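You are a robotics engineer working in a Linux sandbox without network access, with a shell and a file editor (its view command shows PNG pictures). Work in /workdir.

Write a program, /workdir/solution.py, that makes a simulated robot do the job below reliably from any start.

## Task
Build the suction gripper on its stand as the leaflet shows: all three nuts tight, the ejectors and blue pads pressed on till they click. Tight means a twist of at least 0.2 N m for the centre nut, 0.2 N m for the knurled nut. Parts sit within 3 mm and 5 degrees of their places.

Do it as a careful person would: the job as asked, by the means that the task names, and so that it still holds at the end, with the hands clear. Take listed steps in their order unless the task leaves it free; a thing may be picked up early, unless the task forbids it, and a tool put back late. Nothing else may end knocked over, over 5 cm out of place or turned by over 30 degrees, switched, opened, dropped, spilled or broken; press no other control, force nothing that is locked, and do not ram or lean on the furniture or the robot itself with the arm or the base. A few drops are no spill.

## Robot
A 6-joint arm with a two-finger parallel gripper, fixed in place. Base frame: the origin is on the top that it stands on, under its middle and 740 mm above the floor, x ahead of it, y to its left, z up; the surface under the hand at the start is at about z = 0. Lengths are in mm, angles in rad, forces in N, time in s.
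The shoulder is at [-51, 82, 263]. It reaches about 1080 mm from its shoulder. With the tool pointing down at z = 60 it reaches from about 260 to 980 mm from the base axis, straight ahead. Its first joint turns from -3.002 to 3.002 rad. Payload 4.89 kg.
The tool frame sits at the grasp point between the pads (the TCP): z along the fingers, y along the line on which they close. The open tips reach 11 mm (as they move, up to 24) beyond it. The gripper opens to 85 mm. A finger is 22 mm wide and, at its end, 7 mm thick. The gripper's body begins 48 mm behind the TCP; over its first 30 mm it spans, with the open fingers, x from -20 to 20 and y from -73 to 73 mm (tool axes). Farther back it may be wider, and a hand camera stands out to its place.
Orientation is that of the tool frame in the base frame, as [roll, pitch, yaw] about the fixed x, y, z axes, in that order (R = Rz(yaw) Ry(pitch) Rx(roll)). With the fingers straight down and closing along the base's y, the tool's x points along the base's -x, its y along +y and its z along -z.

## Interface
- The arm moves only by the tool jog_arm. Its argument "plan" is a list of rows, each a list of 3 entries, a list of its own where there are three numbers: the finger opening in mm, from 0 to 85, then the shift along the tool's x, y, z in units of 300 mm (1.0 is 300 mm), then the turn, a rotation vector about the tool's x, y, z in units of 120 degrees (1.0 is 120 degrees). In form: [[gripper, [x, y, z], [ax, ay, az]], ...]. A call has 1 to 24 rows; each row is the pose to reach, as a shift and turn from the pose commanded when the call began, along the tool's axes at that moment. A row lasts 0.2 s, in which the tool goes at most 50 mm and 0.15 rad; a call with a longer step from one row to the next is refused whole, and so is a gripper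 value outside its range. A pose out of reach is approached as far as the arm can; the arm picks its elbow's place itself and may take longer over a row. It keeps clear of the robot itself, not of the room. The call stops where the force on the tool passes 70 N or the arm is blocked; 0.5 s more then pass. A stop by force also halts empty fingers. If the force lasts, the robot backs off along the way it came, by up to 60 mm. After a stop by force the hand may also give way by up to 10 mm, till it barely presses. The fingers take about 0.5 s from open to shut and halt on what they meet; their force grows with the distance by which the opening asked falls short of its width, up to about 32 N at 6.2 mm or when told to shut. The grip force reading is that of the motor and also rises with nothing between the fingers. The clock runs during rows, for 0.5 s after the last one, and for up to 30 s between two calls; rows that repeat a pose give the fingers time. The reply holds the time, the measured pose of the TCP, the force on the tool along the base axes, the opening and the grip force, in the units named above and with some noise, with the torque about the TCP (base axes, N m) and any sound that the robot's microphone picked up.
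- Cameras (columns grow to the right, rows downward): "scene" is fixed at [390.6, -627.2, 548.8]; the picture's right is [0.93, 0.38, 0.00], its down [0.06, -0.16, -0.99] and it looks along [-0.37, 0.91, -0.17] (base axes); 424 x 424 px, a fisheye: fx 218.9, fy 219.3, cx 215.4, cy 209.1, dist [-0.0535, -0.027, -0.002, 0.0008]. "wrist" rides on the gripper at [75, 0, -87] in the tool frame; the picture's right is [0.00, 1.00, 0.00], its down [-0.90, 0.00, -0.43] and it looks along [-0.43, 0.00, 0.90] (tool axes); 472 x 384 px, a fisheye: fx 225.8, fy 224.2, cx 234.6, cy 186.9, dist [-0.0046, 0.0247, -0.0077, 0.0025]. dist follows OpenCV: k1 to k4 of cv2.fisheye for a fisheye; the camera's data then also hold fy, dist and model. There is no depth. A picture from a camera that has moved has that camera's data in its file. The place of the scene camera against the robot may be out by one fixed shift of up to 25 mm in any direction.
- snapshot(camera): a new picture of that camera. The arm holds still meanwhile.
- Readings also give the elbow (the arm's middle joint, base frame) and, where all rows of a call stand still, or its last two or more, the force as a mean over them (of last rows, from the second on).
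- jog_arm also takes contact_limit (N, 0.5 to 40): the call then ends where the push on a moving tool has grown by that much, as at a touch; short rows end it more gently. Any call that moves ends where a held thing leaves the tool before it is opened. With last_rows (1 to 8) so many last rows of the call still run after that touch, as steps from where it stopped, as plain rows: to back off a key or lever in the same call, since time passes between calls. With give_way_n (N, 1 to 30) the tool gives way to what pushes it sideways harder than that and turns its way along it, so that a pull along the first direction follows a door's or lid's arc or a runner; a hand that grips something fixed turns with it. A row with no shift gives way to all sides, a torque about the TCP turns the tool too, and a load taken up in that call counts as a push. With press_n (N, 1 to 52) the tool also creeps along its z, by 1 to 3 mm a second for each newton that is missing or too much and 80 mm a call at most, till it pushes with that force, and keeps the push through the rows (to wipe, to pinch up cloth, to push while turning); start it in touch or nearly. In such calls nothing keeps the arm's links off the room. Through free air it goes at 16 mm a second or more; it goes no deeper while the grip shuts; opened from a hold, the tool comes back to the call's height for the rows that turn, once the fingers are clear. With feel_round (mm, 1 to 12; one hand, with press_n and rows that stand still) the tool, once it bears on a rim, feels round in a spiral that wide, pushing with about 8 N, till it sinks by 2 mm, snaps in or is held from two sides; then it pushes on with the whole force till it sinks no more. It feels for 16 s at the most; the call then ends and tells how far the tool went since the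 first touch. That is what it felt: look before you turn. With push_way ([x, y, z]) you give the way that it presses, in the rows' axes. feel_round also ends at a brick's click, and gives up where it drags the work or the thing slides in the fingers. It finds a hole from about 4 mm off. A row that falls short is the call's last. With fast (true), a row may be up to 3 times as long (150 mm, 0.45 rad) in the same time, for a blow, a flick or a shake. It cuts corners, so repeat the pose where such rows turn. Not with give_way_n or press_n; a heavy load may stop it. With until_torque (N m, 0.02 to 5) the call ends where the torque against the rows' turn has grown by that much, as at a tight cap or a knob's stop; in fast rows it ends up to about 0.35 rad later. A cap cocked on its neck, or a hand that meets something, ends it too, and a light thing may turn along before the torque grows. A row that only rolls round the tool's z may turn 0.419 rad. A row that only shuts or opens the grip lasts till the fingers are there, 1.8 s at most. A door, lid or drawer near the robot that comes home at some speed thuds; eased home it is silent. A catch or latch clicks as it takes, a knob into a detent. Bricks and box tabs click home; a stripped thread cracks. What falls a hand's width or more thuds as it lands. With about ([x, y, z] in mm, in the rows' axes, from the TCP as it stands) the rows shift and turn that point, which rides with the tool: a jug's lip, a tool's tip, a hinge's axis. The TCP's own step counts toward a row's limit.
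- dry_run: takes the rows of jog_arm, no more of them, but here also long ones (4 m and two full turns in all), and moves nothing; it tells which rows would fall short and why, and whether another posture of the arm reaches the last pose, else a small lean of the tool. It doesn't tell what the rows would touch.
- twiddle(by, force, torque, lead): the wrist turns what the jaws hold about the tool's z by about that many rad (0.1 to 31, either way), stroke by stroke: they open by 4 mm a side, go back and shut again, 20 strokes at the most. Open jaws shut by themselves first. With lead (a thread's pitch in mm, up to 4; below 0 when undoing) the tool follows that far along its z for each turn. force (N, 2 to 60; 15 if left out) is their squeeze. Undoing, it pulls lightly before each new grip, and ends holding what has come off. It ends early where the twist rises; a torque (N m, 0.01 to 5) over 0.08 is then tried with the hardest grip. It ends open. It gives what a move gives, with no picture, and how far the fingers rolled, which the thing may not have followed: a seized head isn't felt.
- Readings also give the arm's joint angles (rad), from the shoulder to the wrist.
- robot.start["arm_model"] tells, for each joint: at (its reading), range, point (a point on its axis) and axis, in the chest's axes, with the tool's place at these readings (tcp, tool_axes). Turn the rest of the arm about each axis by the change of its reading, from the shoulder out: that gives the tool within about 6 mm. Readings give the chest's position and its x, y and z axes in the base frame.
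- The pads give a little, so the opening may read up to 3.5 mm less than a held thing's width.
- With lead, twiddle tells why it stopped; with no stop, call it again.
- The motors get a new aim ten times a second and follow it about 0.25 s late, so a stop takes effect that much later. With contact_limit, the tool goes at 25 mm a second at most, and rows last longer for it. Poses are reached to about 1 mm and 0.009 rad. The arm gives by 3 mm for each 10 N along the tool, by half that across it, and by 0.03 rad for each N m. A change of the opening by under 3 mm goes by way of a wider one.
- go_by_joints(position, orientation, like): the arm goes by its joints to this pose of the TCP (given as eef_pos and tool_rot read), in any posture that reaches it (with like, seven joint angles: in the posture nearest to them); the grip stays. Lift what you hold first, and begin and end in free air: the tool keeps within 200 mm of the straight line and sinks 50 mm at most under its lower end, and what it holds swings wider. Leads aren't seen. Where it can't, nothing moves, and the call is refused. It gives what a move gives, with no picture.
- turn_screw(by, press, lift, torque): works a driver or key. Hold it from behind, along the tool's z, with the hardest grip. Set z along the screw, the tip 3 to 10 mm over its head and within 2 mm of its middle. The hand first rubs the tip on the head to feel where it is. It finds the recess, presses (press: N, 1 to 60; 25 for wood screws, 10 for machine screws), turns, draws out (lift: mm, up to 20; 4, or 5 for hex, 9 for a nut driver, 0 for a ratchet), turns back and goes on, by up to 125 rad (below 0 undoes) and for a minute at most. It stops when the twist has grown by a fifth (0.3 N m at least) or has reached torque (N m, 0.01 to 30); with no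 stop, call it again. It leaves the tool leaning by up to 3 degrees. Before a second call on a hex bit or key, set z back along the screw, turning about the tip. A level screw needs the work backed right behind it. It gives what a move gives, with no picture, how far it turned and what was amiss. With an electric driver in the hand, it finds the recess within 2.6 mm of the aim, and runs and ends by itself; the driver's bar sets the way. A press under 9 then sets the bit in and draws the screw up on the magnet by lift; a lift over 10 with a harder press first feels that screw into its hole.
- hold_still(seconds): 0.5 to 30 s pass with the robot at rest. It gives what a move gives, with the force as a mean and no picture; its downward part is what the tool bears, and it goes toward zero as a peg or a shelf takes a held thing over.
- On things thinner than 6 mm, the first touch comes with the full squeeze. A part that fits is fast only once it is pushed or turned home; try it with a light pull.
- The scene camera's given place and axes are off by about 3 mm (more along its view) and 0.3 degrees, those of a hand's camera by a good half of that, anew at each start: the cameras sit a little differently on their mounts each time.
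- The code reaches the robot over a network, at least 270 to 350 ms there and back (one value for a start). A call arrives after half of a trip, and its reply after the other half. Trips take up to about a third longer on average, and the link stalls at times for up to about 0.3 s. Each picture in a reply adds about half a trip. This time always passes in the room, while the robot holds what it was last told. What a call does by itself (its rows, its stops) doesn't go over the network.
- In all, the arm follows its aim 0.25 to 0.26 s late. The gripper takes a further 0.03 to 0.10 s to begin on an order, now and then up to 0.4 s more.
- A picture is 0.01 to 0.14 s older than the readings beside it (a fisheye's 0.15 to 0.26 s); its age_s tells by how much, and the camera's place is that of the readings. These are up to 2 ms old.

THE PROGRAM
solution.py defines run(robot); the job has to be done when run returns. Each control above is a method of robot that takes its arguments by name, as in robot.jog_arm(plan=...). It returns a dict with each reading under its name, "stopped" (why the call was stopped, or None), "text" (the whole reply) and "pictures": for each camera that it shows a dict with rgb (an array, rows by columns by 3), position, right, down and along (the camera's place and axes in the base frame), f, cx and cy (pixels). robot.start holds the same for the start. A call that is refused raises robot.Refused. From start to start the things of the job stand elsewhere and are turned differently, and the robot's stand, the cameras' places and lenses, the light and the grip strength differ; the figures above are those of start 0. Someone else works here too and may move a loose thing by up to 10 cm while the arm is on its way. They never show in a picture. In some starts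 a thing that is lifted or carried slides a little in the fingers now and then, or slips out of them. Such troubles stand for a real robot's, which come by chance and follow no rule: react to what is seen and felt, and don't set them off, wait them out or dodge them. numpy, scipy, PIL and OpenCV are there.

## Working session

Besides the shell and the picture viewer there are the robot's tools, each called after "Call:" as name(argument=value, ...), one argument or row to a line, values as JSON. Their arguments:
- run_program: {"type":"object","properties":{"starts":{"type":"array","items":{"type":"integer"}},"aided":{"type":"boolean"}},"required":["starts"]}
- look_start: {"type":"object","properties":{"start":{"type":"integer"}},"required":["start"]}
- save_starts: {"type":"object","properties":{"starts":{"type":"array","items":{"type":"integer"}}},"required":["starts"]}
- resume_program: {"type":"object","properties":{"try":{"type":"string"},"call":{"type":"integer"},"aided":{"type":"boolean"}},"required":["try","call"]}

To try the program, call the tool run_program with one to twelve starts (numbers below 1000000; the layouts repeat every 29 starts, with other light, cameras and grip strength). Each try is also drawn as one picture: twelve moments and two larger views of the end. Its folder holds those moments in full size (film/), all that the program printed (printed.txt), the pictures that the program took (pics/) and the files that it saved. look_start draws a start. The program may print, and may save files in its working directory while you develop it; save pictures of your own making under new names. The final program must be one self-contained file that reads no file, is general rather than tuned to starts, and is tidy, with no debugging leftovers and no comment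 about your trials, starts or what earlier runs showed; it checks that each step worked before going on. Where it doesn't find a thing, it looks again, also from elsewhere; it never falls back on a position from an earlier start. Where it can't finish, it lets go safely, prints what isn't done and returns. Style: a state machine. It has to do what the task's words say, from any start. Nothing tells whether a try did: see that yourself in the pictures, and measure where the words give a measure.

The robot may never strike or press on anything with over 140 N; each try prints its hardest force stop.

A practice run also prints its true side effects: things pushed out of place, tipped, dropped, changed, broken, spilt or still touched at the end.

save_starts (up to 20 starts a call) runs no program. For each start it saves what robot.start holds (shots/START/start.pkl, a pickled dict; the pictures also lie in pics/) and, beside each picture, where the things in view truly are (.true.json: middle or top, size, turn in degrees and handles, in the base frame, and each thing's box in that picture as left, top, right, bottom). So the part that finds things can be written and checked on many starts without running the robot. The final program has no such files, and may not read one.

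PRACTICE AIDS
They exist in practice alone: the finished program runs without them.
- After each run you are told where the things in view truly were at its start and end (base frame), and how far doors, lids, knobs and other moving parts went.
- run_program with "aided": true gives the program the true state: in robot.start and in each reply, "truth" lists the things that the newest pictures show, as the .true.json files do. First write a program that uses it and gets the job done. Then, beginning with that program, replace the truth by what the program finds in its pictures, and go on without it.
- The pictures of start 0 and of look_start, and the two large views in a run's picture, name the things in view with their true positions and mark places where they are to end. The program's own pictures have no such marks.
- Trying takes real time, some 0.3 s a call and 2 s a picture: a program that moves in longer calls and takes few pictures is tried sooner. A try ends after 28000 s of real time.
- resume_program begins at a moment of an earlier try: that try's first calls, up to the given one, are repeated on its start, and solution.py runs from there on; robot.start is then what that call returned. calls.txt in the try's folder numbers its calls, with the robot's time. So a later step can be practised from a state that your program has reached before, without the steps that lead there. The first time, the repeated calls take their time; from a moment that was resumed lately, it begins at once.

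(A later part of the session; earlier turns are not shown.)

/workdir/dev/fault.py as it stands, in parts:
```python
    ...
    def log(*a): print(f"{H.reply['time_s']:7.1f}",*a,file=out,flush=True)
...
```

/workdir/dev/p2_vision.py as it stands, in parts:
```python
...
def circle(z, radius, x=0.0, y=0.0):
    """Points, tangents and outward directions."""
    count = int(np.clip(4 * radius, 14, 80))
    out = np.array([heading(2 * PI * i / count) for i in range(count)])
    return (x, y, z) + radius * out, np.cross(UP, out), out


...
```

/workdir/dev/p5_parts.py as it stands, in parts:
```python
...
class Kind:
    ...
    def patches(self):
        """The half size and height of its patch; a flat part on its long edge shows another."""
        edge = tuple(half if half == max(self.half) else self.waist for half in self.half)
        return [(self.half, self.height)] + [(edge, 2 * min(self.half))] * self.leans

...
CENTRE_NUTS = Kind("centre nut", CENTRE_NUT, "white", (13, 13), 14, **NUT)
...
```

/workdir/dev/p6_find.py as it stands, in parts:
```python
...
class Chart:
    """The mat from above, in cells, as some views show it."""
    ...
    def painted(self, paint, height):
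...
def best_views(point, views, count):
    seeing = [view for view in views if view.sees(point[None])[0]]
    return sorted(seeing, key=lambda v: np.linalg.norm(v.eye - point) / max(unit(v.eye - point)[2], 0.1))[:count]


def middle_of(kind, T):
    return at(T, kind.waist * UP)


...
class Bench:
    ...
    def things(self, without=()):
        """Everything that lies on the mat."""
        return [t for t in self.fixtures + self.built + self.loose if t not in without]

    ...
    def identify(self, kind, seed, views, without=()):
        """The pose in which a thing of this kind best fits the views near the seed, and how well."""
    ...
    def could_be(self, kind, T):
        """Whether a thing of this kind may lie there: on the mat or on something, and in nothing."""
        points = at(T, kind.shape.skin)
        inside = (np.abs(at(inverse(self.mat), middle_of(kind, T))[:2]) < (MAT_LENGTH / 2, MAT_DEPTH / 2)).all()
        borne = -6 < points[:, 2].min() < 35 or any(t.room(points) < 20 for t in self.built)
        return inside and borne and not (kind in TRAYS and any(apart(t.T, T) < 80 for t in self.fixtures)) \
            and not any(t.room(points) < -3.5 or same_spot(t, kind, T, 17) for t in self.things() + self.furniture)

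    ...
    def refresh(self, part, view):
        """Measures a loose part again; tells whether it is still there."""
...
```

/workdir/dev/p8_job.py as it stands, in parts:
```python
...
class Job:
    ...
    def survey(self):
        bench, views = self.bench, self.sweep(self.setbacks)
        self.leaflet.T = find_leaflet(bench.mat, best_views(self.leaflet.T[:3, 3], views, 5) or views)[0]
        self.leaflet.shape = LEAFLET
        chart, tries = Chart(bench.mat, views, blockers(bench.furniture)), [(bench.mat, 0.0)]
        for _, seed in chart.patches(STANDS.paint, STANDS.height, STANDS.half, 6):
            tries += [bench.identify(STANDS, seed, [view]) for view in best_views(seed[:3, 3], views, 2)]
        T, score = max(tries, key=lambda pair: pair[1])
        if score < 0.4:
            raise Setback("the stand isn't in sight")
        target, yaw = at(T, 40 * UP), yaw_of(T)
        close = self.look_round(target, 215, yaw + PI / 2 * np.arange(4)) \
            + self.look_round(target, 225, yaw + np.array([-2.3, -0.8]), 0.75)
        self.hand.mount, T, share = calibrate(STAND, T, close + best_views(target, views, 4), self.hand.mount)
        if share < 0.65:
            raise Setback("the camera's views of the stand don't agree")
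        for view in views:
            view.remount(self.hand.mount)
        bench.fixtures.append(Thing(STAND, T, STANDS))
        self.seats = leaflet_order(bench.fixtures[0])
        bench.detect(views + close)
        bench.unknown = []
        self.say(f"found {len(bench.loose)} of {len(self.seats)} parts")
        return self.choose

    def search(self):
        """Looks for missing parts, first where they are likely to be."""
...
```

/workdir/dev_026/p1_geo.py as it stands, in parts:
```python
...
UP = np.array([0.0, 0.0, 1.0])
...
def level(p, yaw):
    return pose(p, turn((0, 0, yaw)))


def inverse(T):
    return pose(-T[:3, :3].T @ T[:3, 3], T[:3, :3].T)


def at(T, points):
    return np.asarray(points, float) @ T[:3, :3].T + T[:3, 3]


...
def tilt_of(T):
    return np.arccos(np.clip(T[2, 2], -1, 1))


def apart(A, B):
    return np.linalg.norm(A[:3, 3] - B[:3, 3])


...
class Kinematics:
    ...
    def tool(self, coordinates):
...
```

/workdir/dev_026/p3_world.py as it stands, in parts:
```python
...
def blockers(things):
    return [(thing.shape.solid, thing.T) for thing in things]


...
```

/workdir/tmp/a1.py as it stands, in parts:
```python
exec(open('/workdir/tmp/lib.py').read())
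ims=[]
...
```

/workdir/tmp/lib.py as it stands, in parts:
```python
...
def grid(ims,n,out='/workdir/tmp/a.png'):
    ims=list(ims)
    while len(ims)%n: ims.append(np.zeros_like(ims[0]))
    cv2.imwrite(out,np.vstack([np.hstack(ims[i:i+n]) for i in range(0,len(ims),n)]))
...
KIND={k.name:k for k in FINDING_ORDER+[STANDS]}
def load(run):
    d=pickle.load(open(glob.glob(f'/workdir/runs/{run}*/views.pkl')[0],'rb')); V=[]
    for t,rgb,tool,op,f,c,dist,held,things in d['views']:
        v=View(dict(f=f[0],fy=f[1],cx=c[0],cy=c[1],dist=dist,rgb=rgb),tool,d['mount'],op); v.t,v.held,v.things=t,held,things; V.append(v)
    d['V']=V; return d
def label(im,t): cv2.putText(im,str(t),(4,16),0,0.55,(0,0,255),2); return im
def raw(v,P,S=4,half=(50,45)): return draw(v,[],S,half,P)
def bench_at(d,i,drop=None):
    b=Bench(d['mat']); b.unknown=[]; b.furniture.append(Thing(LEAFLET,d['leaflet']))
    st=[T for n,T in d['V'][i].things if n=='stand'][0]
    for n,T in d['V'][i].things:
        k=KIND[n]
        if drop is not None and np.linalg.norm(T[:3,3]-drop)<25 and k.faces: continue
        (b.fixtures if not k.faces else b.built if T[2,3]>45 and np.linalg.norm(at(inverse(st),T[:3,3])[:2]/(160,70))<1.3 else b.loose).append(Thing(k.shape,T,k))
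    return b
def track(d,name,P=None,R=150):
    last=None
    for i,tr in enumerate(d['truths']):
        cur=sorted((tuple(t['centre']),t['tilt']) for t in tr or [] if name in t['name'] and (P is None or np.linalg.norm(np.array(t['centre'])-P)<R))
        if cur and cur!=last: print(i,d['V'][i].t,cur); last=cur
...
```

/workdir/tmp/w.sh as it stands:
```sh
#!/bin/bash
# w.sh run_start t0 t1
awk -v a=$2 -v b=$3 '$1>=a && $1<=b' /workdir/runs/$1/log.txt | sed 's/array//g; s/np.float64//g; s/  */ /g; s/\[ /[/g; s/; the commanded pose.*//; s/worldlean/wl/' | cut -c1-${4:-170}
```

View /workdir/tmp/a.png

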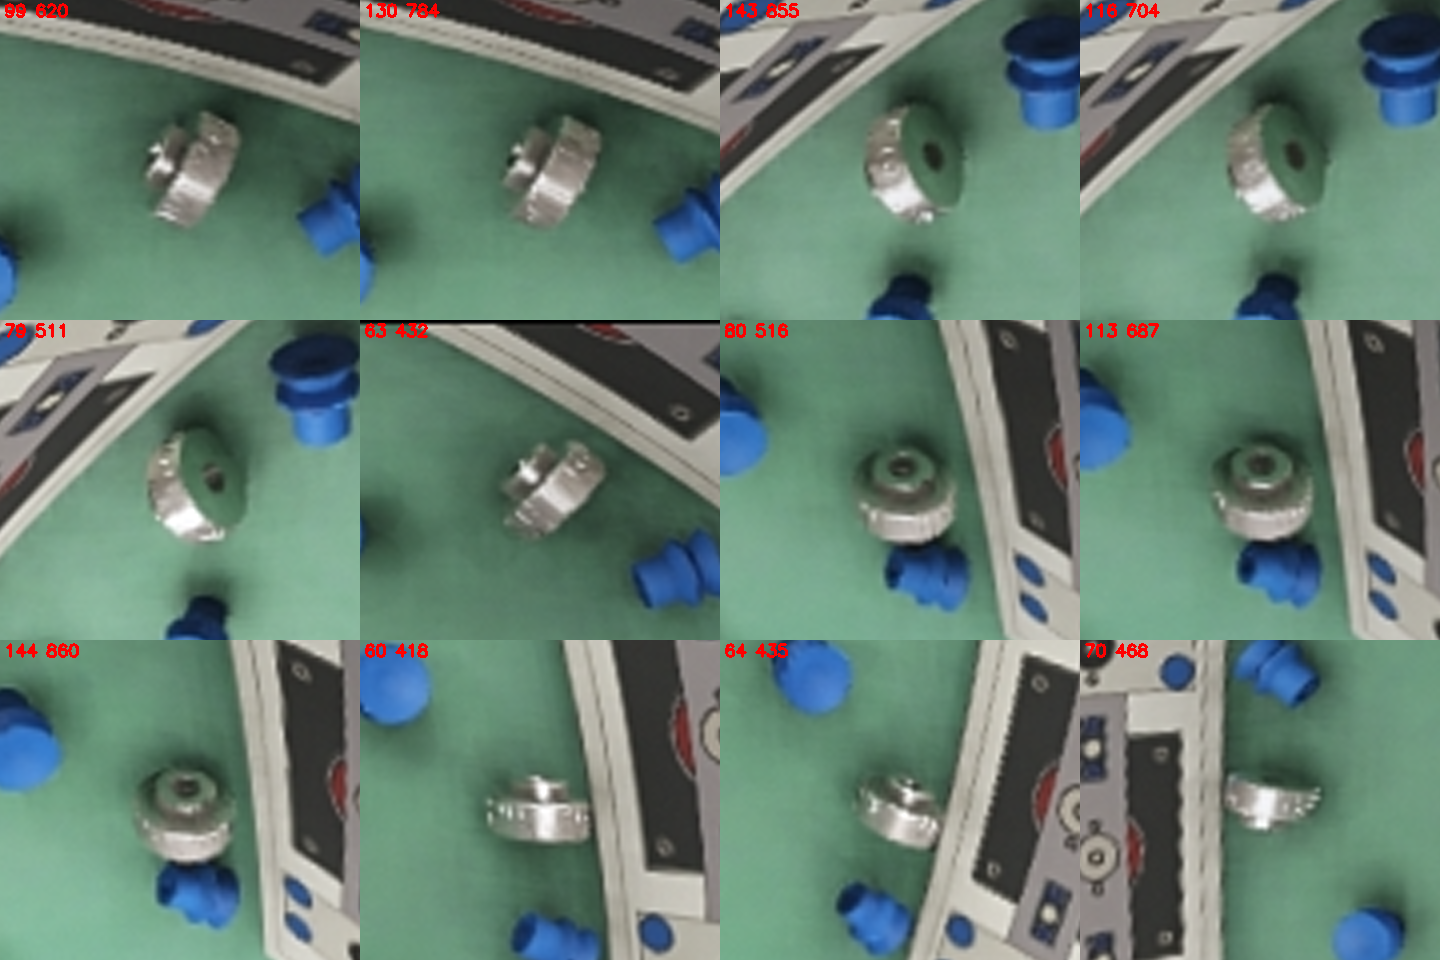

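```bash
cd /workdir && cat > tmp/a2.py <<'E'
exec(open('/workdir/tmp/lib.py').read())
d=load('029_start9')
P=np.array([457,339,13.])
for t0,t1 in ((436,525),(560,639),(639,705),(705,784)):
    idx=[i for i,v in enumerate(d['V']) if t0<v.t<t1]; V=[d['V'][i] for i in idx]
    b=bench_at(d,idx[3])
    ch=Chart(b.mat,V,blockers(b.furniture+[t for t in b.built if t.kind.leans]))
    for half,h in (((13,13),14),((13,5),22),((9,9),20),((7,7),22)):
        ps=ch.patches('white',h,half,60)
        r=[(k,round(s,2)) for k,(s,T) in enumerate(ps) if np.linalg.norm(T[:2,3]-P[:2])<15]
        print(half,h,r,[round(s,2) for s,T in ps[:40:4]])
    top=P*(1,1,0)+14*UP; seeing=best_views(top,V,3)
    T,s=b.identify(CENTRE_NUTS,level(P*(1,1,0),0),seeing); print('  identify',s,middle_of(CENTRE_NUTS,T),np.degrees(tilt_of(T)),b.could_be(CENTRE_NUTS,T))
E
OMP_NUM_THREADS=1 python3 tmp/a2.py | cut -c1-250 | tail -40
```

```text
(13, 13) 14 [] [0.56, 0.53, 0.52, 0.5, 0.46, 0.44, 0.42, 0.38, 0.37, 0.36]
(13, 5) 22 [] [0.98, 0.87, 0.84, 0.83, 0.81, 0.81, 0.8, 0.8, 0.79, 0.79]
(9, 9) 20 [(43, 0.64)] [0.8, 0.7, 0.69, 0.69, 0.69, 0.68, 0.68, 0.67, 0.66, 0.66]
(7, 7) 22 [(6, 0.82)] [0.89, 0.83, 0.78, 0.76, 0.74, 0.74, 0.73, 0.73, 0.73, 0.72]
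  identify 0.523104292141862 [461.11 339.57  13.8 ] 90.00000139619117 True
(13, 13) 14 [] [0.58, 0.53, 0.51, 0.49, 0.48, 0.45, 0.41, 0.35, 0.34, 0.33]
(13, 5) 22 [] [0.91, 0.86, 0.85, 0.84, 0.84, 0.84, 0.84, 0.83, 0.83, 0.83]
(9, 9) 20 [] [0.73, 0.68, 0.66, 0.66, 0.65, 0.65, 0.63, 0.63, 0.62, 0.61]
(7, 7) 22 [] [0.85, 0.81, 0.79, 0.79, 0.78, 0.78, 0.77, 0.77, 0.77, 0.76]
  identify 0.4772413793103449 [462.87 332.47  13.8 ] 90.00000001053213 True
(13, 13) 14 [] [0.54, 0.53, 0.51, 0.49, 0.48, 0.45, 0.4, 0.38, 0.36, 0.34]
(13, 5) 22 [] [0.92, 0.89, 0.85, 0.85, 0.85, 0.85, 0.84, 0.84, 0.83, 0.83]
(9, 9) 20 [(44, 0.63)] [0.79, 0.69, 0.68, 0.67, 0.66, 0.65, 0.65, 0.64, 0.64, 0.64]
(7, 7) 22 [(24, 0.79)] [0.86, 0.82, 0.8, 0.8, 0.79, 0.79, 0.79, 0.78, 0.77, 0.77]
  identify 0.526805765385843 [461.24 340.17  13.8 ] 90.00000114138317 True
(13, 13) 14 [] [0.54, 0.52, 0.5, 0.49, 0.45, 0.41, 0.4, 0.37, 0.36, 0.36]
(13, 5) 22 [] [0.91, 0.86, 0.85, 0.83, 0.81, 0.8, 0.8, 0.79, 0.79, 0.79]
(9, 9) 20 [] [0.79, 0.71, 0.69, 0.69, 0.69, 0.68, 0.68, 0.67, 0.67, 0.67]
(7, 7) 22 [] [0.87, 0.81, 0.79, 0.76, 0.74, 0.74, 0.74, 0.73, 0.73, 0.73]
  identify 0.5292918726641889 [448.5  351.94  13.8 ] 89.99999994395895 False
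```

```bash
cd /workdir && cat > tmp/a2.py <<'E'
exec(open('/workdir/tmp/lib.py').read())
d=load('029_start9')
P=np.array([457,339,13.]); ims=[]
for t0,t1 in ((436,525),(639,705)):
    idx=[i for i,v in enumerate(d['V']) if t0<v.t<t1]; V=[d['V'][i] for i in idx]
    b=bench_at(d,idx[3])
    ch=Chart(b.mat,V,blockers(b.furniture+[t for t in b.built if t.kind.leans]))
    im=cv2.cvtColor(cv2.resize(np.uint8(255*ch.painted('white',14)),None,fx=2,fy=2),cv2.COLOR_GRAY2BGR)
    px=lambda P:tuple(int(x) for x in (at(inverse(b.mat),P)[:2]+(640,350))/1.25)
    for s,T in ch.patches('white',14,(13,13),40): cv2.circle(im,px(T[:3,3]),8,(0,0,255),1)
    cv2.circle(im,px(P),14,(0,255,0),1); ims.append(im)
grid(ims,1)
E
OMP_NUM_THREADS=1 python3 tmp/a2.py | cut -c1-250 | tail -40
```

```text
(no output)
```

View /workdir/tmp/a.png

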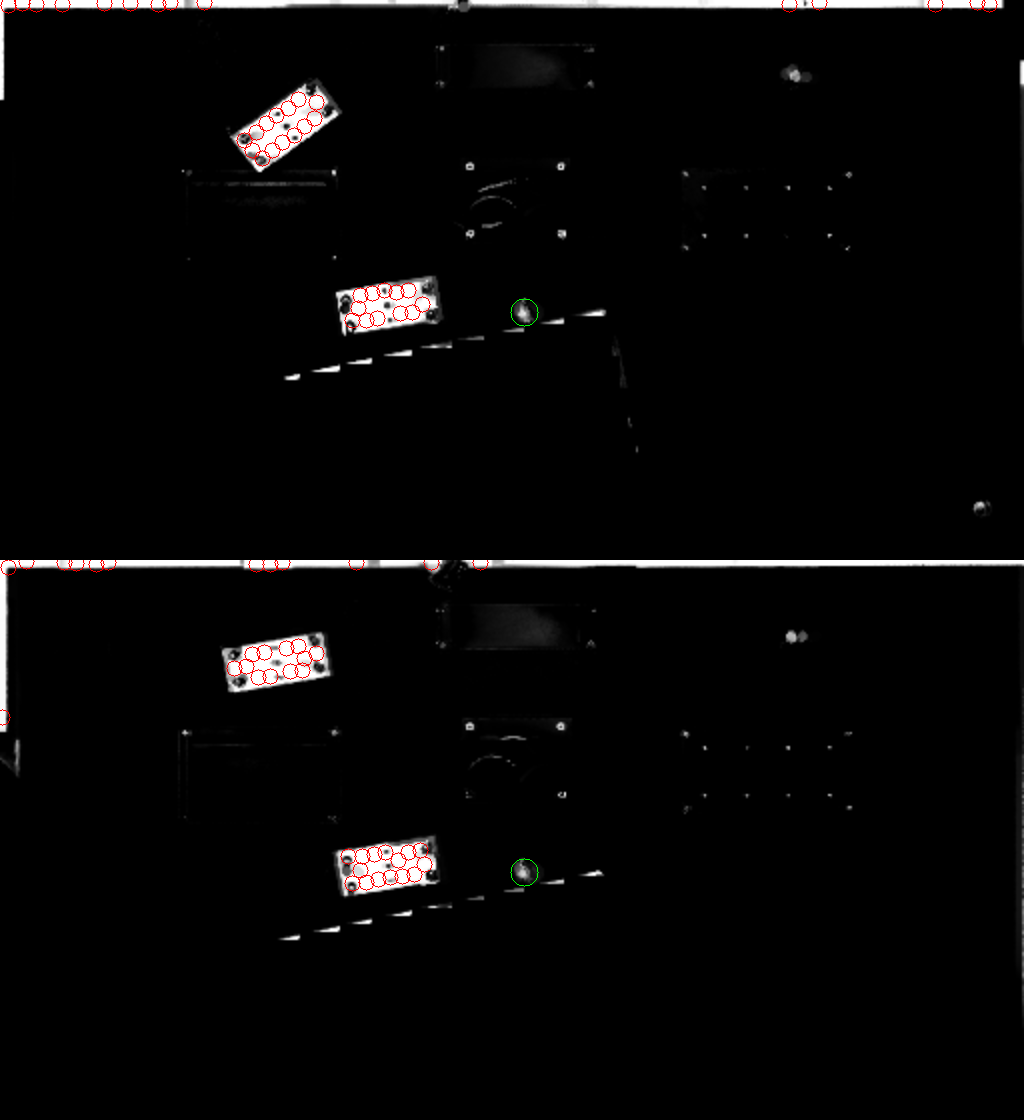

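```bash
cd /workdir && cp -r dev dev_029 && cat tmp/ed.py && grep -n "patches(" dev/p*.py tmp/*.py | cut -c1-170 | head -20
```

```text
import glob
def sub(n,a,b):
    f=glob.glob(f'/workdir/dev/p{n}_*.py')[0] if isinstance(n,int) else n
    s=open(f).read(); assert s.count(a)==1,(f,a[:80],s.count(a)); open(f,'w').write(s.replace(a,b))
def span(n,a,z,b):
    f=glob.glob(f'/workdir/dev/p{n}_*.py')[0]
    s=open(f).read(); assert s.count(a)==1,(f,a,s.count(a)); i=s.index(a); j=s.index(z,i+1) if z else len(s); open(f,'w').write(s[:i]+b+s[j:])
dev/p5_parts.py:115:    def patches(self):
dev/p6_find.py:51:    def patches(self, paint, height, half, count):
dev/p6_find.py:178:        for half, height in kind.patches():
dev/p6_find.py:179:            for patch, seed in chart.patches(kind.paint, height, half, kind.count + 12) if self.missing(kind) else []:
dev/p8_job.py:231:        for _, seed in chart.patches(STANDS.paint, STANDS.height, STANDS.half, 6):
tmp/a2.py:10:    for s,T in ch.patches('white',14,(13,13),40): cv2.circle(im,px(T[:3,3]),8,(0,0,255),1)
tmp/det.py:10:    S,q=max((identify(STANDS,seed,V,[],1) for sc,seed in C.patches(STANDS.paint,12,STANDS.half,6)),key=lambda p:p[1])
tmp/det.py:15:        for sc,seed in C.patches(kind.paint,kind.height,kind.half,kind.count+(2 if kind in TRAYS else 0)):
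tmp/e1.py:62:    def patches(self):
tmp/e1.py:84:        for half, height in kind.patches():
tmp/e1.py:85:            for patch, seed in chart.patches(kind.paint, height, half, kind.count + 12) if self.missing(kind) else []:
tmp/plan.py:6:    S,q=max((b.identify(STANDS,seed,[v]) for sc,seed in C.patches('plain',12,STANDS.half,6) for v in best_views(seed[:3,3],V,2)),key=lambda p:p[1])
```

```bash
cd /workdir && tmp/w.sh 029_start27 440 475 190 | grep -v "look" | head -30;  tmp/w.sh 029_start27 1250 1500 190 | grep -v "look\|settle\|feel \[" | head -60; cat > tmp/a2.py <<'E'
exec(open('/workdir/tmp/lib.py').read())
d=load('029_start27'); track(d,'knurled')
E
OMP_NUM_THREADS=1 python3 tmp/a2.py | cut -c1-150 | tail -12
```

```text
 456.4 reply ['stopped: the force on the tool passed its limit at 70 N (the readings are from after the stop); the commanded ', 'fingers rolled: 0.698', 'strokes: 1']
 456.4 twiddle 31 tool [-0.55 -0.5 29.6 ] w 27.2
 458.1 height 0.3597247387374125
 464.7 settle [-0.25 -0.4 -0.12 -0.03 0. -0.08] 4.7 s
 467.4 feel [-0.25 -0.6 -0.02]
 1289.0 detect 14 []
 1315.0 plan knurled nut [309.31 561.32 23.8 ] tilt 90 aside False ('cost 13.9 sq 0 flip 0 open 40 back 60 wl 68', 'tip', ([0. , 1.3 , 17.12])) cpu 7.6
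 1337.2 refresh False [0. 0. 0. 0. 0. 0.]
 1337.2 SAY pick: the knurled nut isn't where it was
 1351.8 detect 2 []
 1364.2 plan knurled nut [309.24 561.24 23.8 ] tilt 90 aside False ('cost 13.9 sq 0 flip 0 open 40 back 60 wl 68', 'tip', ([0. , 1.3 , 17.12])) cpu 8.2
 1391.0 refresh False [0. 0. 0. 0. 0. 0.]
 1391.0 SAY pick: the knurled nut isn't where it was
 1406.9 detect 2 []
 1421.9 plan knurled nut [309.29 561.39 23.8 ] tilt 90 aside False ('cost 14.3 sq 0 flip 0 open 40 back 60 wl 68', 'tip', ([0. , 2.04, 15.26])) cpu 9.5
 1451.0 refresh False [0. 0. 0. 0. 0. 0.]
 1451.0 SAY pick: the knurled nut isn't where it was
 1466.1 detect 2 []
 1481.7 plan knurled nut [309.4 561.21 23.8 ] tilt 90 aside False ('cost 13.9 sq 0 flip 0 open 40 back 60 wl 68', 'tip', ([0. , 1.3 , 17.12])) cpu 11.3
95 1078.0 [((274.0, 378.0, 97.0), 0), ((303.0, 558.0, 23.0), 90)]
190 1973.7 [((274.0, 378.0, 97.0), 0), ((303.0, 559.0, 23.0), 90)]
191 1986.2 [((274.0, 378.0, 97.0), 0), ((413.0, 334.0, 54.0), 90)]
192 1994.0 [((274.0, 378.0, 97.0), 0), ((414.0, 334.0, 13.0), 90)]
194 2010.6 [((274.0, 378.0, 97.0), 0), ((415.0, 334.0, 13.0), 90)]
195 2019.2 [((274.0, 378.0, 97.0), 0), ((418.0, 335.0, 45.0), 1)]
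196 2026.5 [((274.0, 378.0, 97.0), 0), ((419.0, 336.0, 7.0), 0)]
198 2041.3 [((274.0, 378.0, 97.0), 0), ((419.0, 336.0, 8.0), 1)]
199 2048.1 [((273.0, 623.0, 138.0), 1), ((274.0, 378.0, 97.0), 0)]
200 2056.3 [((274.0, 378.0, 97.0), 0), ((274.0, 622.0, 105.0), 0)]
201 2127.5 [((274.0, 378.0, 97.0), 0), ((274.0, 622.0, 101.0), 0)]
202 2202.9 [((274.0, 378.0, 97.0), 0), ((274.0, 622.0, 97.0), 0)]
```

```bash
cd /workdir && tmp/w.sh 029_start27 300 490 210 | grep -v "look" | tail -24; grep -h "twiddle" runs/029_*/log.txt | sed 's/  */ /g; s/\[ /[/g' | awk '{print $6}' | tr -d ']' | sort -n | tr '\n' ' '; echo; grep -l "passed its limit" runs/02[0-9]_*/log.txt | head -30;  grep -h "passed its limit" runs/02[4-9]_*/log.txt | cut -c1-200 | head
```

```text
 353.3 reply ['fingers rolled: 18.5', 'strokes: 7']
 353.3 twiddle 31 tool [-0.35 -0.5 29.6 ] w 39.7
 355.0 height 6.435088076914724
 359.6 settle [-0.15 0.4 0.16 -0.09 -0. -0.04] 2.2 s
 362.2 feel [-0.05 0.5 -0.14]
 430.4 reply ['fingers rolled: 19.024', 'strokes: 7']
 430.4 twiddle 31 tool [-0.05 -0.4 30.2 ] w 40.8
 432.1 height 2.395278101569346
 436.3 settle [-0.05 0.3 0.32 0.03 -0.29 0.24] 2.3 s
 439.0 feel [0.45 0.7 -0.08]
 456.4 reply ['stopped: the force on the tool passed its limit at 70 N (the readings are from after the stop); the commanded ', 'fingers rolled: 0.698', 'strokes: 1']
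 456.4 twiddle 31 tool [-0.55 -0.5 29.6 ] w 27.2
 458.1 height 0.3597247387374125
 464.7 settle [-0.25 -0.4 -0.12 -0.03 0. -0.08] 4.7 s
 467.4 feel [-0.25 -0.6 -0.02]
 479.5 reply ['fingers rolled: 0.192', 'strokes: 2', 'stopped: the twist at the wrist rose to the torque asked for']
 479.5 twiddle 31 tool [0.45 -0.7 27.7 ] w 40.7
 481.2 height 0.6847712020700669
-0.88 -0.77 -0.76 -0.7 -0.67 -0.58 -0.5 -0.5 -0.5 -0.48 -0.4 -0.4 -0.37 -0.32 -0.26 -0.22 -0.19 -0.19 -0.18 -0.18 -0.16 -0.15 -0.15 -0.12 -0.12 -0.11 -0.11 -0.09 -0.08 -0.08 -0.06 -0.06 -0.05 -0.05 0.01 0.02 0.03 0.04 0.04 0.05 0.05 0.06 0.06 0.07 0.08 0.09 0.1 0.12 0.13 0.13 0.13 0.14 0.15 0.17 0.18 0.18 0.18 0.18 0.2 0.2 0.2 0.2 0.24 0.24 0.24 0.24 0.24 0.24 0.27 0.28 0.28 0.28 0.3 0.31 0.31 0.32 0.32 0.34 0.41 0.46 0.46 0.56 0.58 0.63 0.78 0.98 1.12 
runs/020_start14/log.txt
runs/026_start21/log.txt
runs/026_start22/log.txt
runs/029_start22/log.txt
runs/029_start27/log.txt
  669.4     reply ['stopped in row 5: the force on the tool passed its limit at 70 N (the readings are from after the stop); the c']
  627.3     reply ['stopped in row 1: the force on the tool passed its limit at 70 N (the readings are from after the stop); the c']
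 1010.2     reply ['stopped in row 5: the force on the tool passed its limit at 119 N (the readings are from after the stop); the ']
 1012.6     reply ['stopped in row 2: the force on the tool passed its limit at 93 N (the readings are from after the stop); the c']
  456.4     reply ['stopped: the force on the tool passed its limit at 70 N (the readings are from after the stop); the commanded ', 'fingers rolled: 0.698', 'strokes: 1']
```

```bash
cd /workdir && grep -n "SAY" runs/029_start7/log.txt | grep -v "is on\|aside" | cut -c1-120 | tail -12; grep -h "SAY" runs/02[0-9]_*/log.txt | grep -v "is on\|put the\|found\|slipped" | sed 's/^ *[0-9.]* SAY //' | sort | uniq -c | sort -rn | head -40
```

```text
266:  830.1 SAY fasten: the pad plate isn't in its seat
307:  957.0 SAY put_on: the pad plate slipped out of the fingers
544: 1900.4 SAY put_on: the pad slipped out of the fingers
555: 1928.9 SAY fasten: the pad doesn't go home
559: 1933.0 SAY pick: the pad isn't where it was
575: 1980.4 SAY put_on: the pad slipped out of the fingers
600: 2024.2 SAY put_on: the pad didn't go on
623: 2061.7 SAY put_on: the pad slipped out of the fingers
679: 2222.6 SAY put_on: the pad didn't go on
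701: 2277.6 SAY put_on: the pad didn't go on
706: 2285.5 SAY put_on: the pad slipped out of the fingers
916: 2905.5 SAY the pad is nowhere to be seen
     24 pick: the knurled nut can't be measured steadily
     23 choose: the pad plate can't be grasped
     21 choose: the pad can't be grasped
     12 pick: the knurled nut isn't where it was
     10 put_aside: something lies on the spot
      9 pick: the pad plate isn't where it was
      8 pick: the pad isn't where it was
      7 pick: the fingers didn't close on the pad plate
      7 fasten: the pad doesn't go home
      6 put_on: the pad didn't go on
      4 fasten: the pad plate isn't in its seat
      3 put_on: the flange adapter didn't go on
      3 pick: the fingers met something beside the pad
      3 fasten: the flange adapter isn't in its seat
      2 the pad plate is nowhere to be seen
      2 the pad is nowhere to be seen
      2 pick: the flange adapter isn't where it was
      2 pick: the fingers met something beside the ejector
      2 pick: the fingers didn't close on the pad
      2 pick: the fingers didn't close on the cross beam
      2 pick: the cross beam isn't where it was
      2 fasten: the knurled nut isn't in its seat
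      2 fasten: the centre nut isn't in its seat
      1 the knurled nut is nowhere to be seen
      1 the flange adapter is nowhere to be seen
      1 the centre nut is nowhere to be seen
      1 put_aside: the spot isn't bare
      1 pick: the pad plate can't be measured steadily
      1 pick: the pad can't be measured steadily
      1 pick: the centre nut isn't where it was
      1 fasten: the pad isn't in its seat
      1 fasten: the cross beam isn't in its seat
```

```bash
cd /workdir && tmp/w.sh 029_start7 1885 2290 150 | grep -v "look\|settle\|feel \[" | head -110
```

```text
 1890.4 grip 9.0 19.6 [0.02 -0.14 0.06]
 1890.4 hold q 0.80 change [0.67 0.37 -0. -0. 0. -0. ] mid [0.19 -0.37 15.3 ] w 19.6
 1895.8 INJECT pad [-137.56 -53.38 150. ]
 1900.4 SAY put_on: the pad slipped out of the fingers
 1912.9 height 12.134809955024721
 1918.3 press 10 tool [0.62 -1.62 50.8 ] [1.55 -0.1 6.9 ]
 1920.4 press 20 tool [1.55 -3.23 49.1 ] [2.16 0.21 17.3 ]
 1922.5 press 28 tool [2.33 -3.87 48.4 ] [1.23 0.46 26.34]
 1924.5 press 36 tool [3.11 -4.5 47.59] [0.79 0.68 34.21]
 1925.8 press 2 tool [2.46 -2.6 49.2 ] [2.99 0.75 14.29]
 1928.9 SAY fasten: the pad doesn't go home
 1930.4 plan pad [450.21 59.5 128.23] tilt 0 aside False ('cost 0.0 sq 1 flip 0 open 32 back 48 wl 0', 'tip', ([0., 0., 6.])) cpu 0.8
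 1933.0 refresh False [0. 0. 0. 0. 0. 0.]
 1933.0 SAY pick: the pad isn't where it was
 1941.1 detect 2 []
 1955.2 plan pad [425.44 267.02 -0.02] tilt 0 aside False ('cost 0.0 sq 1 flip 0 open 32 back 48 wl 0', 'tip', ([0., 0., 6.])) cpu 0.2
 1963.7 refresh True [0.08 0.06 0. -0. 0. -0. ]
 1972.0 grip 9.0 20.0 [0.27 0.13 0.01]
 1972.0 hold q 0.86 change [0.38 0.19 0. -0. -0. -0. ] mid [-0.55 -0.19 16.02] w 20.0
 1975.7 INJECT pad [-9.68 113.21 64.78]
 1980.4 SAY put_on: the pad slipped out of the fingers
 1985.4 detect 2 [('pad', ([426.07, 266.9 , -0. ]), 0)]
 1985.4 plan pad [426.07 266.9 -0. ] tilt 0 aside False ('cost 0.0 sq 1 flip 0 open 32 back 48 wl 0', 'tip', ([0., 0., 6.])) cpu 0.6
 1989.7 refresh True [0.09 -0.29 -0. -0. -0. 0. ]
 1999.2 grip 9.0 19.4 [0.1 0.18 -0.09]
 1999.2 hold q 0.66 change [0.31 0.14 -0. -0. 0. -0. ] mid [0.07 -0.14 14.8 ] w 19.4
 2005.0 hold q 0.64 change [-0. -0.2 -0.11 0. 0. -0. ] mid [0.07 0.06 14.91] w 19.4
 2009.0 reply ['heard: snap']
 2010.9 press 6 {} off [-0.96 1.2 15.81] tilt 0.2 yaw -0.2 F [-1.04 1.91 6.79]
 2012.7 press 6 {} off [-1.74 2.12 15.21] tilt 0.2 yaw -0.2 F [-0.87 1.26 5.72]
 2012.7 hold q 0.56 change [-0. -0.76 4.36 0. 0. -0. ] mid [0.07 0.82 10.55] w 19.3
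 2021.3 reply ['the tool went since the first touch: [-6.7, 0.6, -6.9]', 'stopped in row 2: it sank and bears again, or is held from two sides
 2021.3 press 6 {'feel_round': 3} off [-5.36 7.88 12.49] tilt 0.5 yaw 0.3 F [-1.05 1.85 5.42]
 2022.5 press 1 {} off [-5.57 8.23 12.69] tilt 0.5 yaw 0.3 F [-0.94 1.34 1.15]
 2024.2 SAY put_on: the pad didn't go on
 2025.7 reply ['heard: pop']
 2025.7 hold q 0.60 change [0. 0.03 -0.46 -0. -0. 0. ] mid [0.07 0.79 11.01] w 19.3
 2027.4 hold q 0.74 change [-5.43 0.96 0.64 0.2 29.94 0.98] mid [-0.41 -0.17 11.73] w 19.3
 2032.7 hold q 1.00 change [-0. -0.23 0.99 -0. 0. -0.08] mid [-0.41 0.06 10.74] w 19.3
 2037.0 feel touched [4.04 0.64 -5.76]
 2039.9 refresh True [-1.05 0.07 0. -0. 0. 0. ]
 2039.9 SAY put the pad aside
 2039.9 plan pad [410.48 252.22 -0.02] tilt 0 aside False ('cost 0.0 sq 1 flip 0 open 32 back 48 wl 0', 'tip', ([0., 0., 6.])) cpu 0.4
 2042.7 refresh True [-0.03 -0. -0. -0. 0. -0. ]
 2053.0 grip 9.0 19.7 [-0.27 -0.07 0.39]
 2053.0 hold q 0.84 change [0.04 0.21 0. 0. 0. -0. ] mid [-0.19 -0.21 15.32] w 19.7
 2057.1 INJECT pad [-30.8 114.82 146.58]
 2058.8 reply ['heard: thud']
 2061.7 SAY put_on: the pad slipped out of the fingers
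 2067.7 detect 2 []
 2077.5 plan pad [292.71 94.29 9.24] tilt 88 aside False ('cost 11.8 sq 0 flip 1 open 32 back 48 wl 10', 'tip', ([0.68, -3.94, 10.1 ])) cpu 7.4
 2104.8 refresh True [-1.09 0.01 -0.16 0. 0.37 0.02]
 2112.7 grip 9.2 21.3 [-0.09 0.02 -0.25]
 2112.7 hold q 0.59 change [1.38 -0.38 -0. 0. 0. -1.57] mid [-1.52 5.24 20.87] w 21.3
 2122.2 hold q 0.59 change [-0.18 -1.28 0.25 -0. -0. -1.55] mid [-1.52 6.48 20.62] w 21.3
 2127.4 feel touched [0.86 -0.76 -4.14]
 2130.3 refresh True [4.78 0.05 -1.16 0. 2.85 0.12]
 2130.3 SAY put the pad aside
 2130.3 plan pad [430.66 264.01 8.77] tilt 88 aside False ('cost 5.8 sq 0 flip 0 open 28 back 96 wl 19', 'tip', ([-0. , -3.71, 13.51])) cpu 3.2
 2149.1 refresh True [0.63 0.03 -0.83 -0. 0.48 0.02]
 2157.2 grip 9.0 20.2 [0.27 -0.05 0. ]
 2157.2 hold q 0.66 change [1.03 0.03 -0. -0. 0. -0.12] mid [-0.44 -0.03 20.18] w 20.2
 2169.8 hold q 0.76 change [-0. 0. -0.18 0. 0. 0.25] mid [-0.44 -0.04 20.36] w 20.2
 2174.7 feel touched [3.62 -0.17 -1.29]
 2177.6 refresh True [0.25 0.72 -0. -0. -0. -0. ]
 2177.6 SAY put the pad aside
 2177.6 plan pad [482.82 11.59 -0.01] tilt 0 aside False ('cost 0.0 sq 1 flip 0 open 32 back 60 wl 0', 'tip', ([-0., -0., 6.])) cpu 0.4
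 2183.4 refresh True [-0.45 -0.23 0. 0. -0. 0. ]
 2191.7 grip 9.0 19.9 [0.19 -0.17 0.28]
 2191.7 hold q 0.71 change [0.97 0.33 -0. -0. -0. 0. ] mid [-0.94 -0.33 15.81] w 19.9
 2196.8 hold q 0.60 change [0. 0.11 0.18 -0. 0. -0. ] mid [-0.94 -0.44 15.64] w 19.9
 2205.0 press 6 {} off [-1.25 -1.58 18.88] tilt 0.5 yaw 0.0 F [-1.3 -4.55 8.56]
 2206.9 press 6 {} off [-1.51 -1.78 18.88] tilt 0.5 yaw -0.1 F [-1.93 -3.21 5.99]
 2206.9 hold q 0.72 change [0. -0.28 0.35 0. -0. -0. ] mid [-0.94 -0.16 15.29] w 19.9
 2219.9 reply ['the tool went since the first touch: [-2.8, -8.8, 1.4]']
 2219.9 press 6 {'feel_round': 3} off [-9.22 -5.84 20.41] tilt 0.6 yaw 0.6 F [-1.11 -1.4 5.93]
 2221.2 press 1 {} off [-9.61 -5.58 20.51] tilt 0.5 yaw 0.6 F [0.27 -1.26 3.45]
 2222.6 SAY put_on: the pad didn't go on
 2224.1 hold q 0.73 change [0. -0.26 -0.8 0. -0. 0. ] mid [-0.94 0.1 16.09] w 19.9
 2225.7 hold q 0.60 change [-0. 0.04 0.71 0. 0. 0. ] mid [-0.94 0.06 15.38] w 19.9
 2228.7 reply ['heard: snap']
 2235.0 press 6 {} off [-0.09 1.35 18.14] tilt 0.3 yaw -0.2 F [-1.29 -2.77 7.12]
 2236.9 press 6 {} off [-0.02 1.57 18.14] tilt 0.3 yaw -0.2 F [-1.42 -2.48 5.39]
 2236.9 hold q 0.61 change [0. 0.34 2.43 -0. 0. -0. ] mid [-0.94 -0.28 12.95] w 19.8
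 2254.5 reply ['the tool went since the first touch: [-2.7, -0.8, 0.1]']
 2254.5 press 6 {'feel_round': 3} off [-2.15 2.77 20.78] tilt 0.6 yaw -1.2 F [0.07 -0.47 5.97]
 2254.5 hold q 0.55 change [-0. 0.22 -0.59 -0. -0. 0. ] mid [-0.94 -0.5 13.54] w 19.8
 2257.3 press 6 {} off [-2.1 3.08 20.18] tilt 0.4 yaw -0.2 F [-0.53 -1.87 5.67]
 2257.3 hold q 0.72 change [-0. -0.03 0.07 -0. -0. 0. ] mid [-0.94 -0.48 13.47] w 19.8
 2274.9 reply ['the tool went since the first touch: [-2.8, -0.7, -0.1]']
 2274.9 press 6 {'feel_round': 3} off [-4.4 4.58 19.96] tilt 0.8 yaw -1.0 F [0.03 -0.5 6.04]
 2276.2 press 1 {} off [-4.78 6.34 20.06] tilt 0.4 yaw -0.1 F [-0.1 -1.03 2.14]
 2277.6 SAY put_on: the pad didn't go on
 2279.1 hold q 0.80 change [0. -0.06 0.02 -0. 0. -0. ] mid [-0.94 -0.42 13.45] w 19.8
 2280.8 INJECT pad [-139.07 -51.08 146.55]
 2284.1 reply ['heard: thud, thud, thud, thud']
 2285.5 SAY put_on: the pad slipped out of the fingers
 2287.0 height -1.2677865465769997
 2287.0 SAY the pad is on
 2287.0 plan pad [467.22 309.83 -0. ] tilt 0 aside False ('cost 0.0 sq 1 flip 1 open 32 back 48 wl 0', 'tip', ([-0., -0., 6.])) cpu 0.7
```

```bash
cd /workdir && cat > tmp/a2.py <<'E'
exec(open('/workdir/tmp/lib.py').read())
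d=load('029_start22'); track(d,'knurled',np.array([275,403,100]),60)
P=np.array([275,403,100.])
idx=[95,96,99,100,101,102,103,104,105,106,107,108]
grid([label(raw(d['V'][i],P,4,(45,40)),f"{i} {d['V'][i].t:.0f}") for i in idx],4)
E
OMP_NUM_THREADS=1 python3 tmp/a2.py | cut -c1-150 | tail -8
```

```text
93 868.4 [((275.0, 398.0, 100.0), 42)]
109 996.5 [((275.0, 399.0, 100.0), 42)]
112 1033.5 [((252.0, 397.0, 103.0), 90)]
119 1094.3 [((252.0, 398.0, 103.0), 89)]
128 1185.9 [((274.0, 377.0, 137.0), 1)]
129 1193.9 [((275.0, 378.0, 105.0), 0)]
130 1263.3 [((275.0, 378.0, 101.0), 0)]
131 1339.5 [((275.0, 378.0, 97.0), 0)]
```

View /workdir/tmp/a.png

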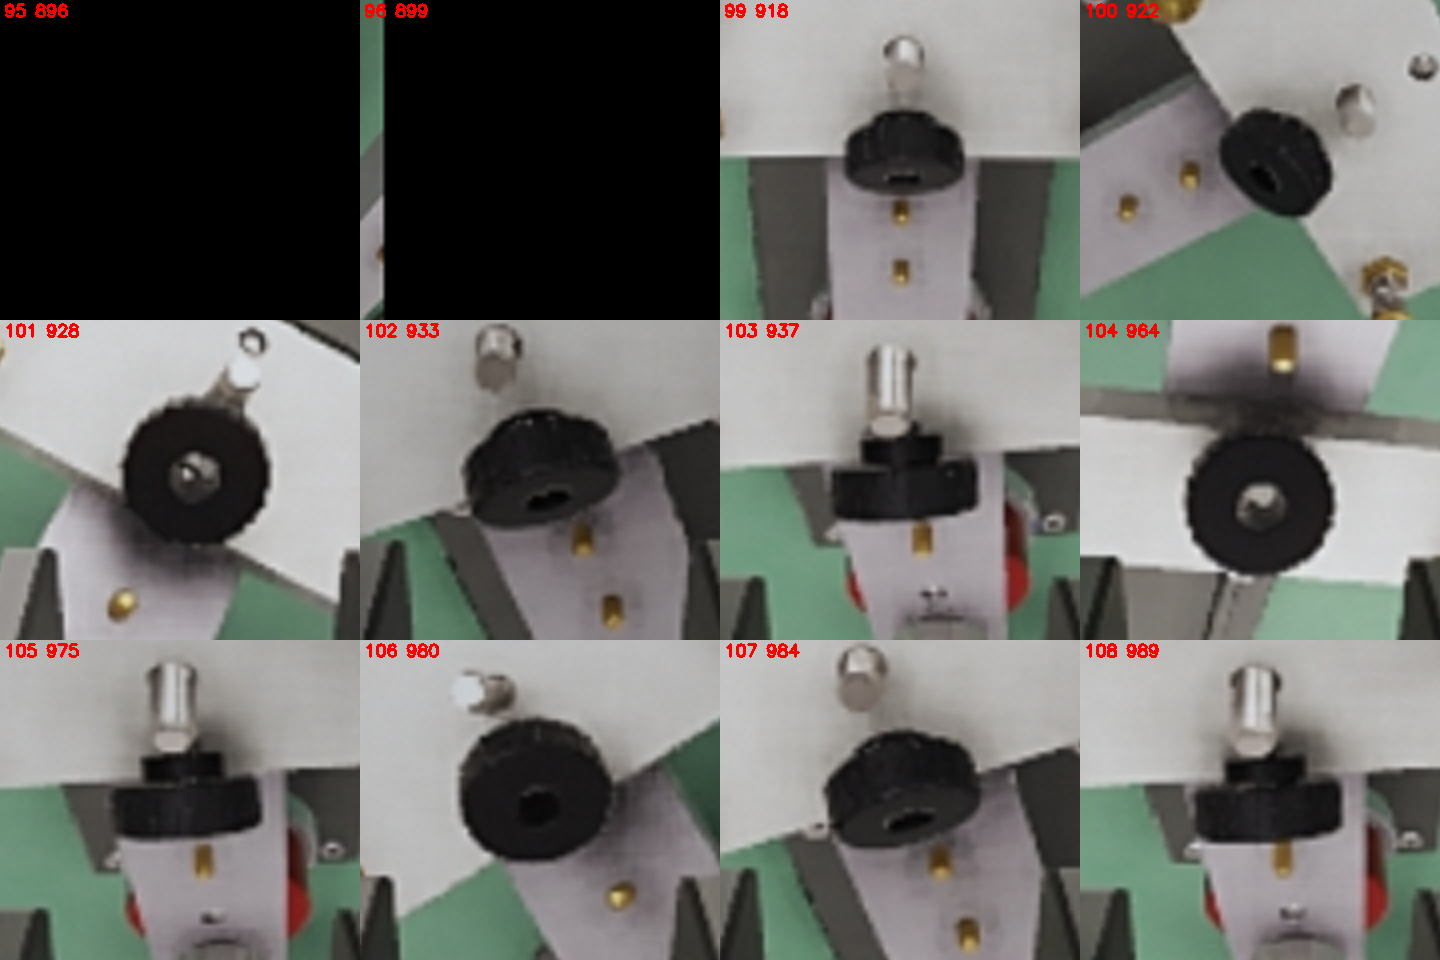

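```bash
cd /workdir && cat > tmp/rf.py <<'E'
# replay of refresh() calls against the truth:  rf.py DIR RUN...
import sys,re
src=open('/workdir/tmp/lib.py').read().replace("/workdir/dev/","/workdir/%s/"%sys.argv[1]); exec(src)
MID={'pad':10.35,'knurled nut':7,'centre nut':7,'ejector':18,'flange adapter':10}
out=[]
for run in sys.argv[2:]:
    d=load(run+'/'); V=d['V']; L=open(glob.glob(f'/workdir/runs/{run}/log.txt')[0]).read().splitlines()
    cur=None; last=None
    for k,l in enumerate(L):
        m=re.search(r' look (\d+)',l)
        if m: last=int(m.group(1))
        if ' refresh ' not in l: continue
        v=V[last]; aside='SAY put the' in L[k+1]
        cands=[(np.linalg.norm(at(inverse(v.tool),middle_of(KIND[n],T))-(0,0,70)),n,T) for n,T in v.things if KIND[n].faces]
        _,n,T=min(cands,key=lambda c:c[0]); kind=KIND[n]
        if kind.leans: continue
        def truth(i,P):
            c=[(np.linalg.norm(np.array(t['centre'])-P),tuple(t['centre']),t['tilt']) for t in d['truths'][i] or [] if n.split()[-1] in t['name'] and 'plate' not in t['name'] and 'tray' not in t['name']]
            return min(c) if c else None
        tr=truth(last,at(T,MID[n]*UP))
        if tr is None or tr[0]>25: continue
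        b=bench_at(d,last); part=[t for t in b.things() if t.kind is kind and apart(t.T,T)<0.01][0]
        if part in b.built: b.built.remove(part); b.loose.append(part)
        if cur is not None and not aside and cur[0]==tr[1:] and last-cur[2]<=2: part.T,part.views=cur[1].T,cur[1].views
        elif not aside:
            same=[]
            for i in range(last-1,-1,-1):
                t2=truth(i,np.array(tr[1]))
                if t2 and t2[0]<1.5 and V[i].held is None: same.append(V[i])
                elif t2 and t2[0]<40 or V[i].held is not None and np.linalg.norm(V[i].tool[:2,3]-tr[1][:2])<15: break
            part.views=best_views(np.array(tr[1]),same,3)
        t0=time.process_time(); ok=b.refresh(part,v); cur=(tr[1:],part,last)
        e=np.linalg.norm(at(part.T,MID[n]*UP)-tr[1]); a=abs(np.degrees(tilt_of(part.T))-tr[2]); out.append((ok,e,a,time.process_time()-t0))
        if not ok or e>2.6 or a>12: print(run,last,n,'aside'*aside,ok,'err %.1f tilt %d true %d'%(e,np.degrees(tilt_of(part.T)),tr[2]),len(part.views),flush=True)
o=np.array(out); print(len(o),'fail',(o[:,0]==0).sum(),'bad',((o[:,1]>2.6)|(o[:,2]>12)).sum(),'median',np.median(o[:,1]),'cpu',o[:,3].mean())
E
export OMP_NUM_THREADS=1; R1="029_start22 029_start7 029_start9 029_start11 029_start0 029_start6"; R2="029_start27 029_start12 029_start17 029_start20 029_start21 029_start25"; (python3 tmp/rf.py dev_029 $R1 > tmp/o1.txt 2>&1 & python3 tmp/rf.py dev_029 $R2 > tmp/o2.txt 2>&1; wait); cat tmp/o1.txt tmp/o2.txt | cut -c1-120 | head -70
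```

```text
Traceback (most recent call last):
  File "/workdir/tmp/rf.py", line 7, in <module>
    d=load(run+'/'); V=d['V']; L=open(glob.glob(f'/workdir/runs/{run}/log.txt')[0]).read().splitlines()
  File "<string>", line 35, in load
IndexError: list index out of range
Traceback (most recent call last):
  File "/workdir/tmp/rf.py", line 7, in <module>
    d=load(run+'/'); V=d['V']; L=open(glob.glob(f'/workdir/runs/{run}/log.txt')[0]).read().splitlines()
  File "<string>", line 35, in load
IndexError: list index out of range
```

```bash
cd /workdir && sed -i "s#d=pickle.load(open(glob.glob(f'/workdir/runs/{run}\*/views.pkl')\[0\],'rb'))#d=pickle.load(open((glob.glob(f'/workdir/runs/{run}/views.pkl')+glob.glob(f'/workdir/runs/{run}*/views.pkl'))[0],'rb'))#" tmp/lib.py && sed -i "s#load(run+'/')#load(run)#" tmp/rf.py
export OMP_NUM_THREADS=1; R1="029_start22 029_start7 029_start9 029_start11 029_start0 029_start6"; R2="029_start27 029_start12 029_start17 029_start20 029_start21 029_start25"; (python3 tmp/rf.py dev_029 $R1 > tmp/o1.txt 2>&1 & python3 tmp/rf.py dev_029 $R2 > tmp/o2.txt 2>&1; wait); cat tmp/o1.txt tmp/o2.txt | cut -c1-120 | head -70
```

```text
029_start22 101 knurled nut  True err 3.4 tilt 0 true 42 1
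029_start22 102 knurled nut  True err 5.0 tilt 90 true 42 1
029_start22 103 knurled nut  True err 6.1 tilt 180 true 42 1
029_start22 104 knurled nut  True err 8.0 tilt 90 true 42 1
029_start22 105 knurled nut  True err 2.1 tilt 28 true 42 1
029_start22 106 knurled nut  True err 3.5 tilt 0 true 42 1
029_start22 107 knurled nut  True err 4.5 tilt 91 true 42 1
029_start22 108 knurled nut  True err 2.5 tilt 91 true 42 1
029_start7 72 flange adapter  True err 0.8 tilt 0 true 180 4
029_start7 204 pad  False err 10.4 tilt 0 true 34 3
029_start9 56 centre nut  True err 7.1 tilt 90 true 0 1
029_start11 47 flange adapter  True err 2.8 tilt 1 true 0 1
029_start11 48 flange adapter  True err 2.9 tilt 1 true 0 2
155 fail 1 bad 13 median 0.7449866379754279 cpu 0.16168958223225807
029_start27 132 knurled nut  False err 0.8 tilt 90 true 90 3
029_start27 137 knurled nut  False err 0.8 tilt 90 true 90 3
029_start27 142 knurled nut  False err 0.9 tilt 90 true 90 3
029_start27 147 knurled nut  False err 0.8 tilt 90 true 90 3
029_start27 152 knurled nut  False err 0.8 tilt 90 true 90 3
029_start27 157 knurled nut  False err 0.9 tilt 90 true 90 3
029_start27 162 knurled nut  False err 0.8 tilt 90 true 90 3
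029_start27 167 knurled nut  False err 0.9 tilt 89 true 90 3
029_start27 174 knurled nut  False err 0.9 tilt 89 true 90 1
029_start27 179 knurled nut  False err 1.0 tilt 90 true 90 3
029_start27 184 knurled nut  False err 0.8 tilt 90 true 90 3
029_start27 231 pad  False err 22.4 tilt 0 true 74 0
029_start27 249 pad aside True err 9.2 tilt 71 true 73 1
029_start17 64 flange adapter  True err 3.3 tilt 0 true 0 1
029_start17 65 flange adapter  True err 3.3 tilt 0 true 0 2
029_start20 31 flange adapter  True err 3.3 tilt 0 true 0 1
029_start25 58 flange adapter  True err 3.5 tilt 1 true 0 1
029_start25 59 flange adapter  True err 3.6 tilt 1 true 0 2
029_start25 66 flange adapter  True err 3.3 tilt 4 true 0 4
167 fail 12 bad 8 median 0.6413652751652773 cpu 0.1719248503113771
```

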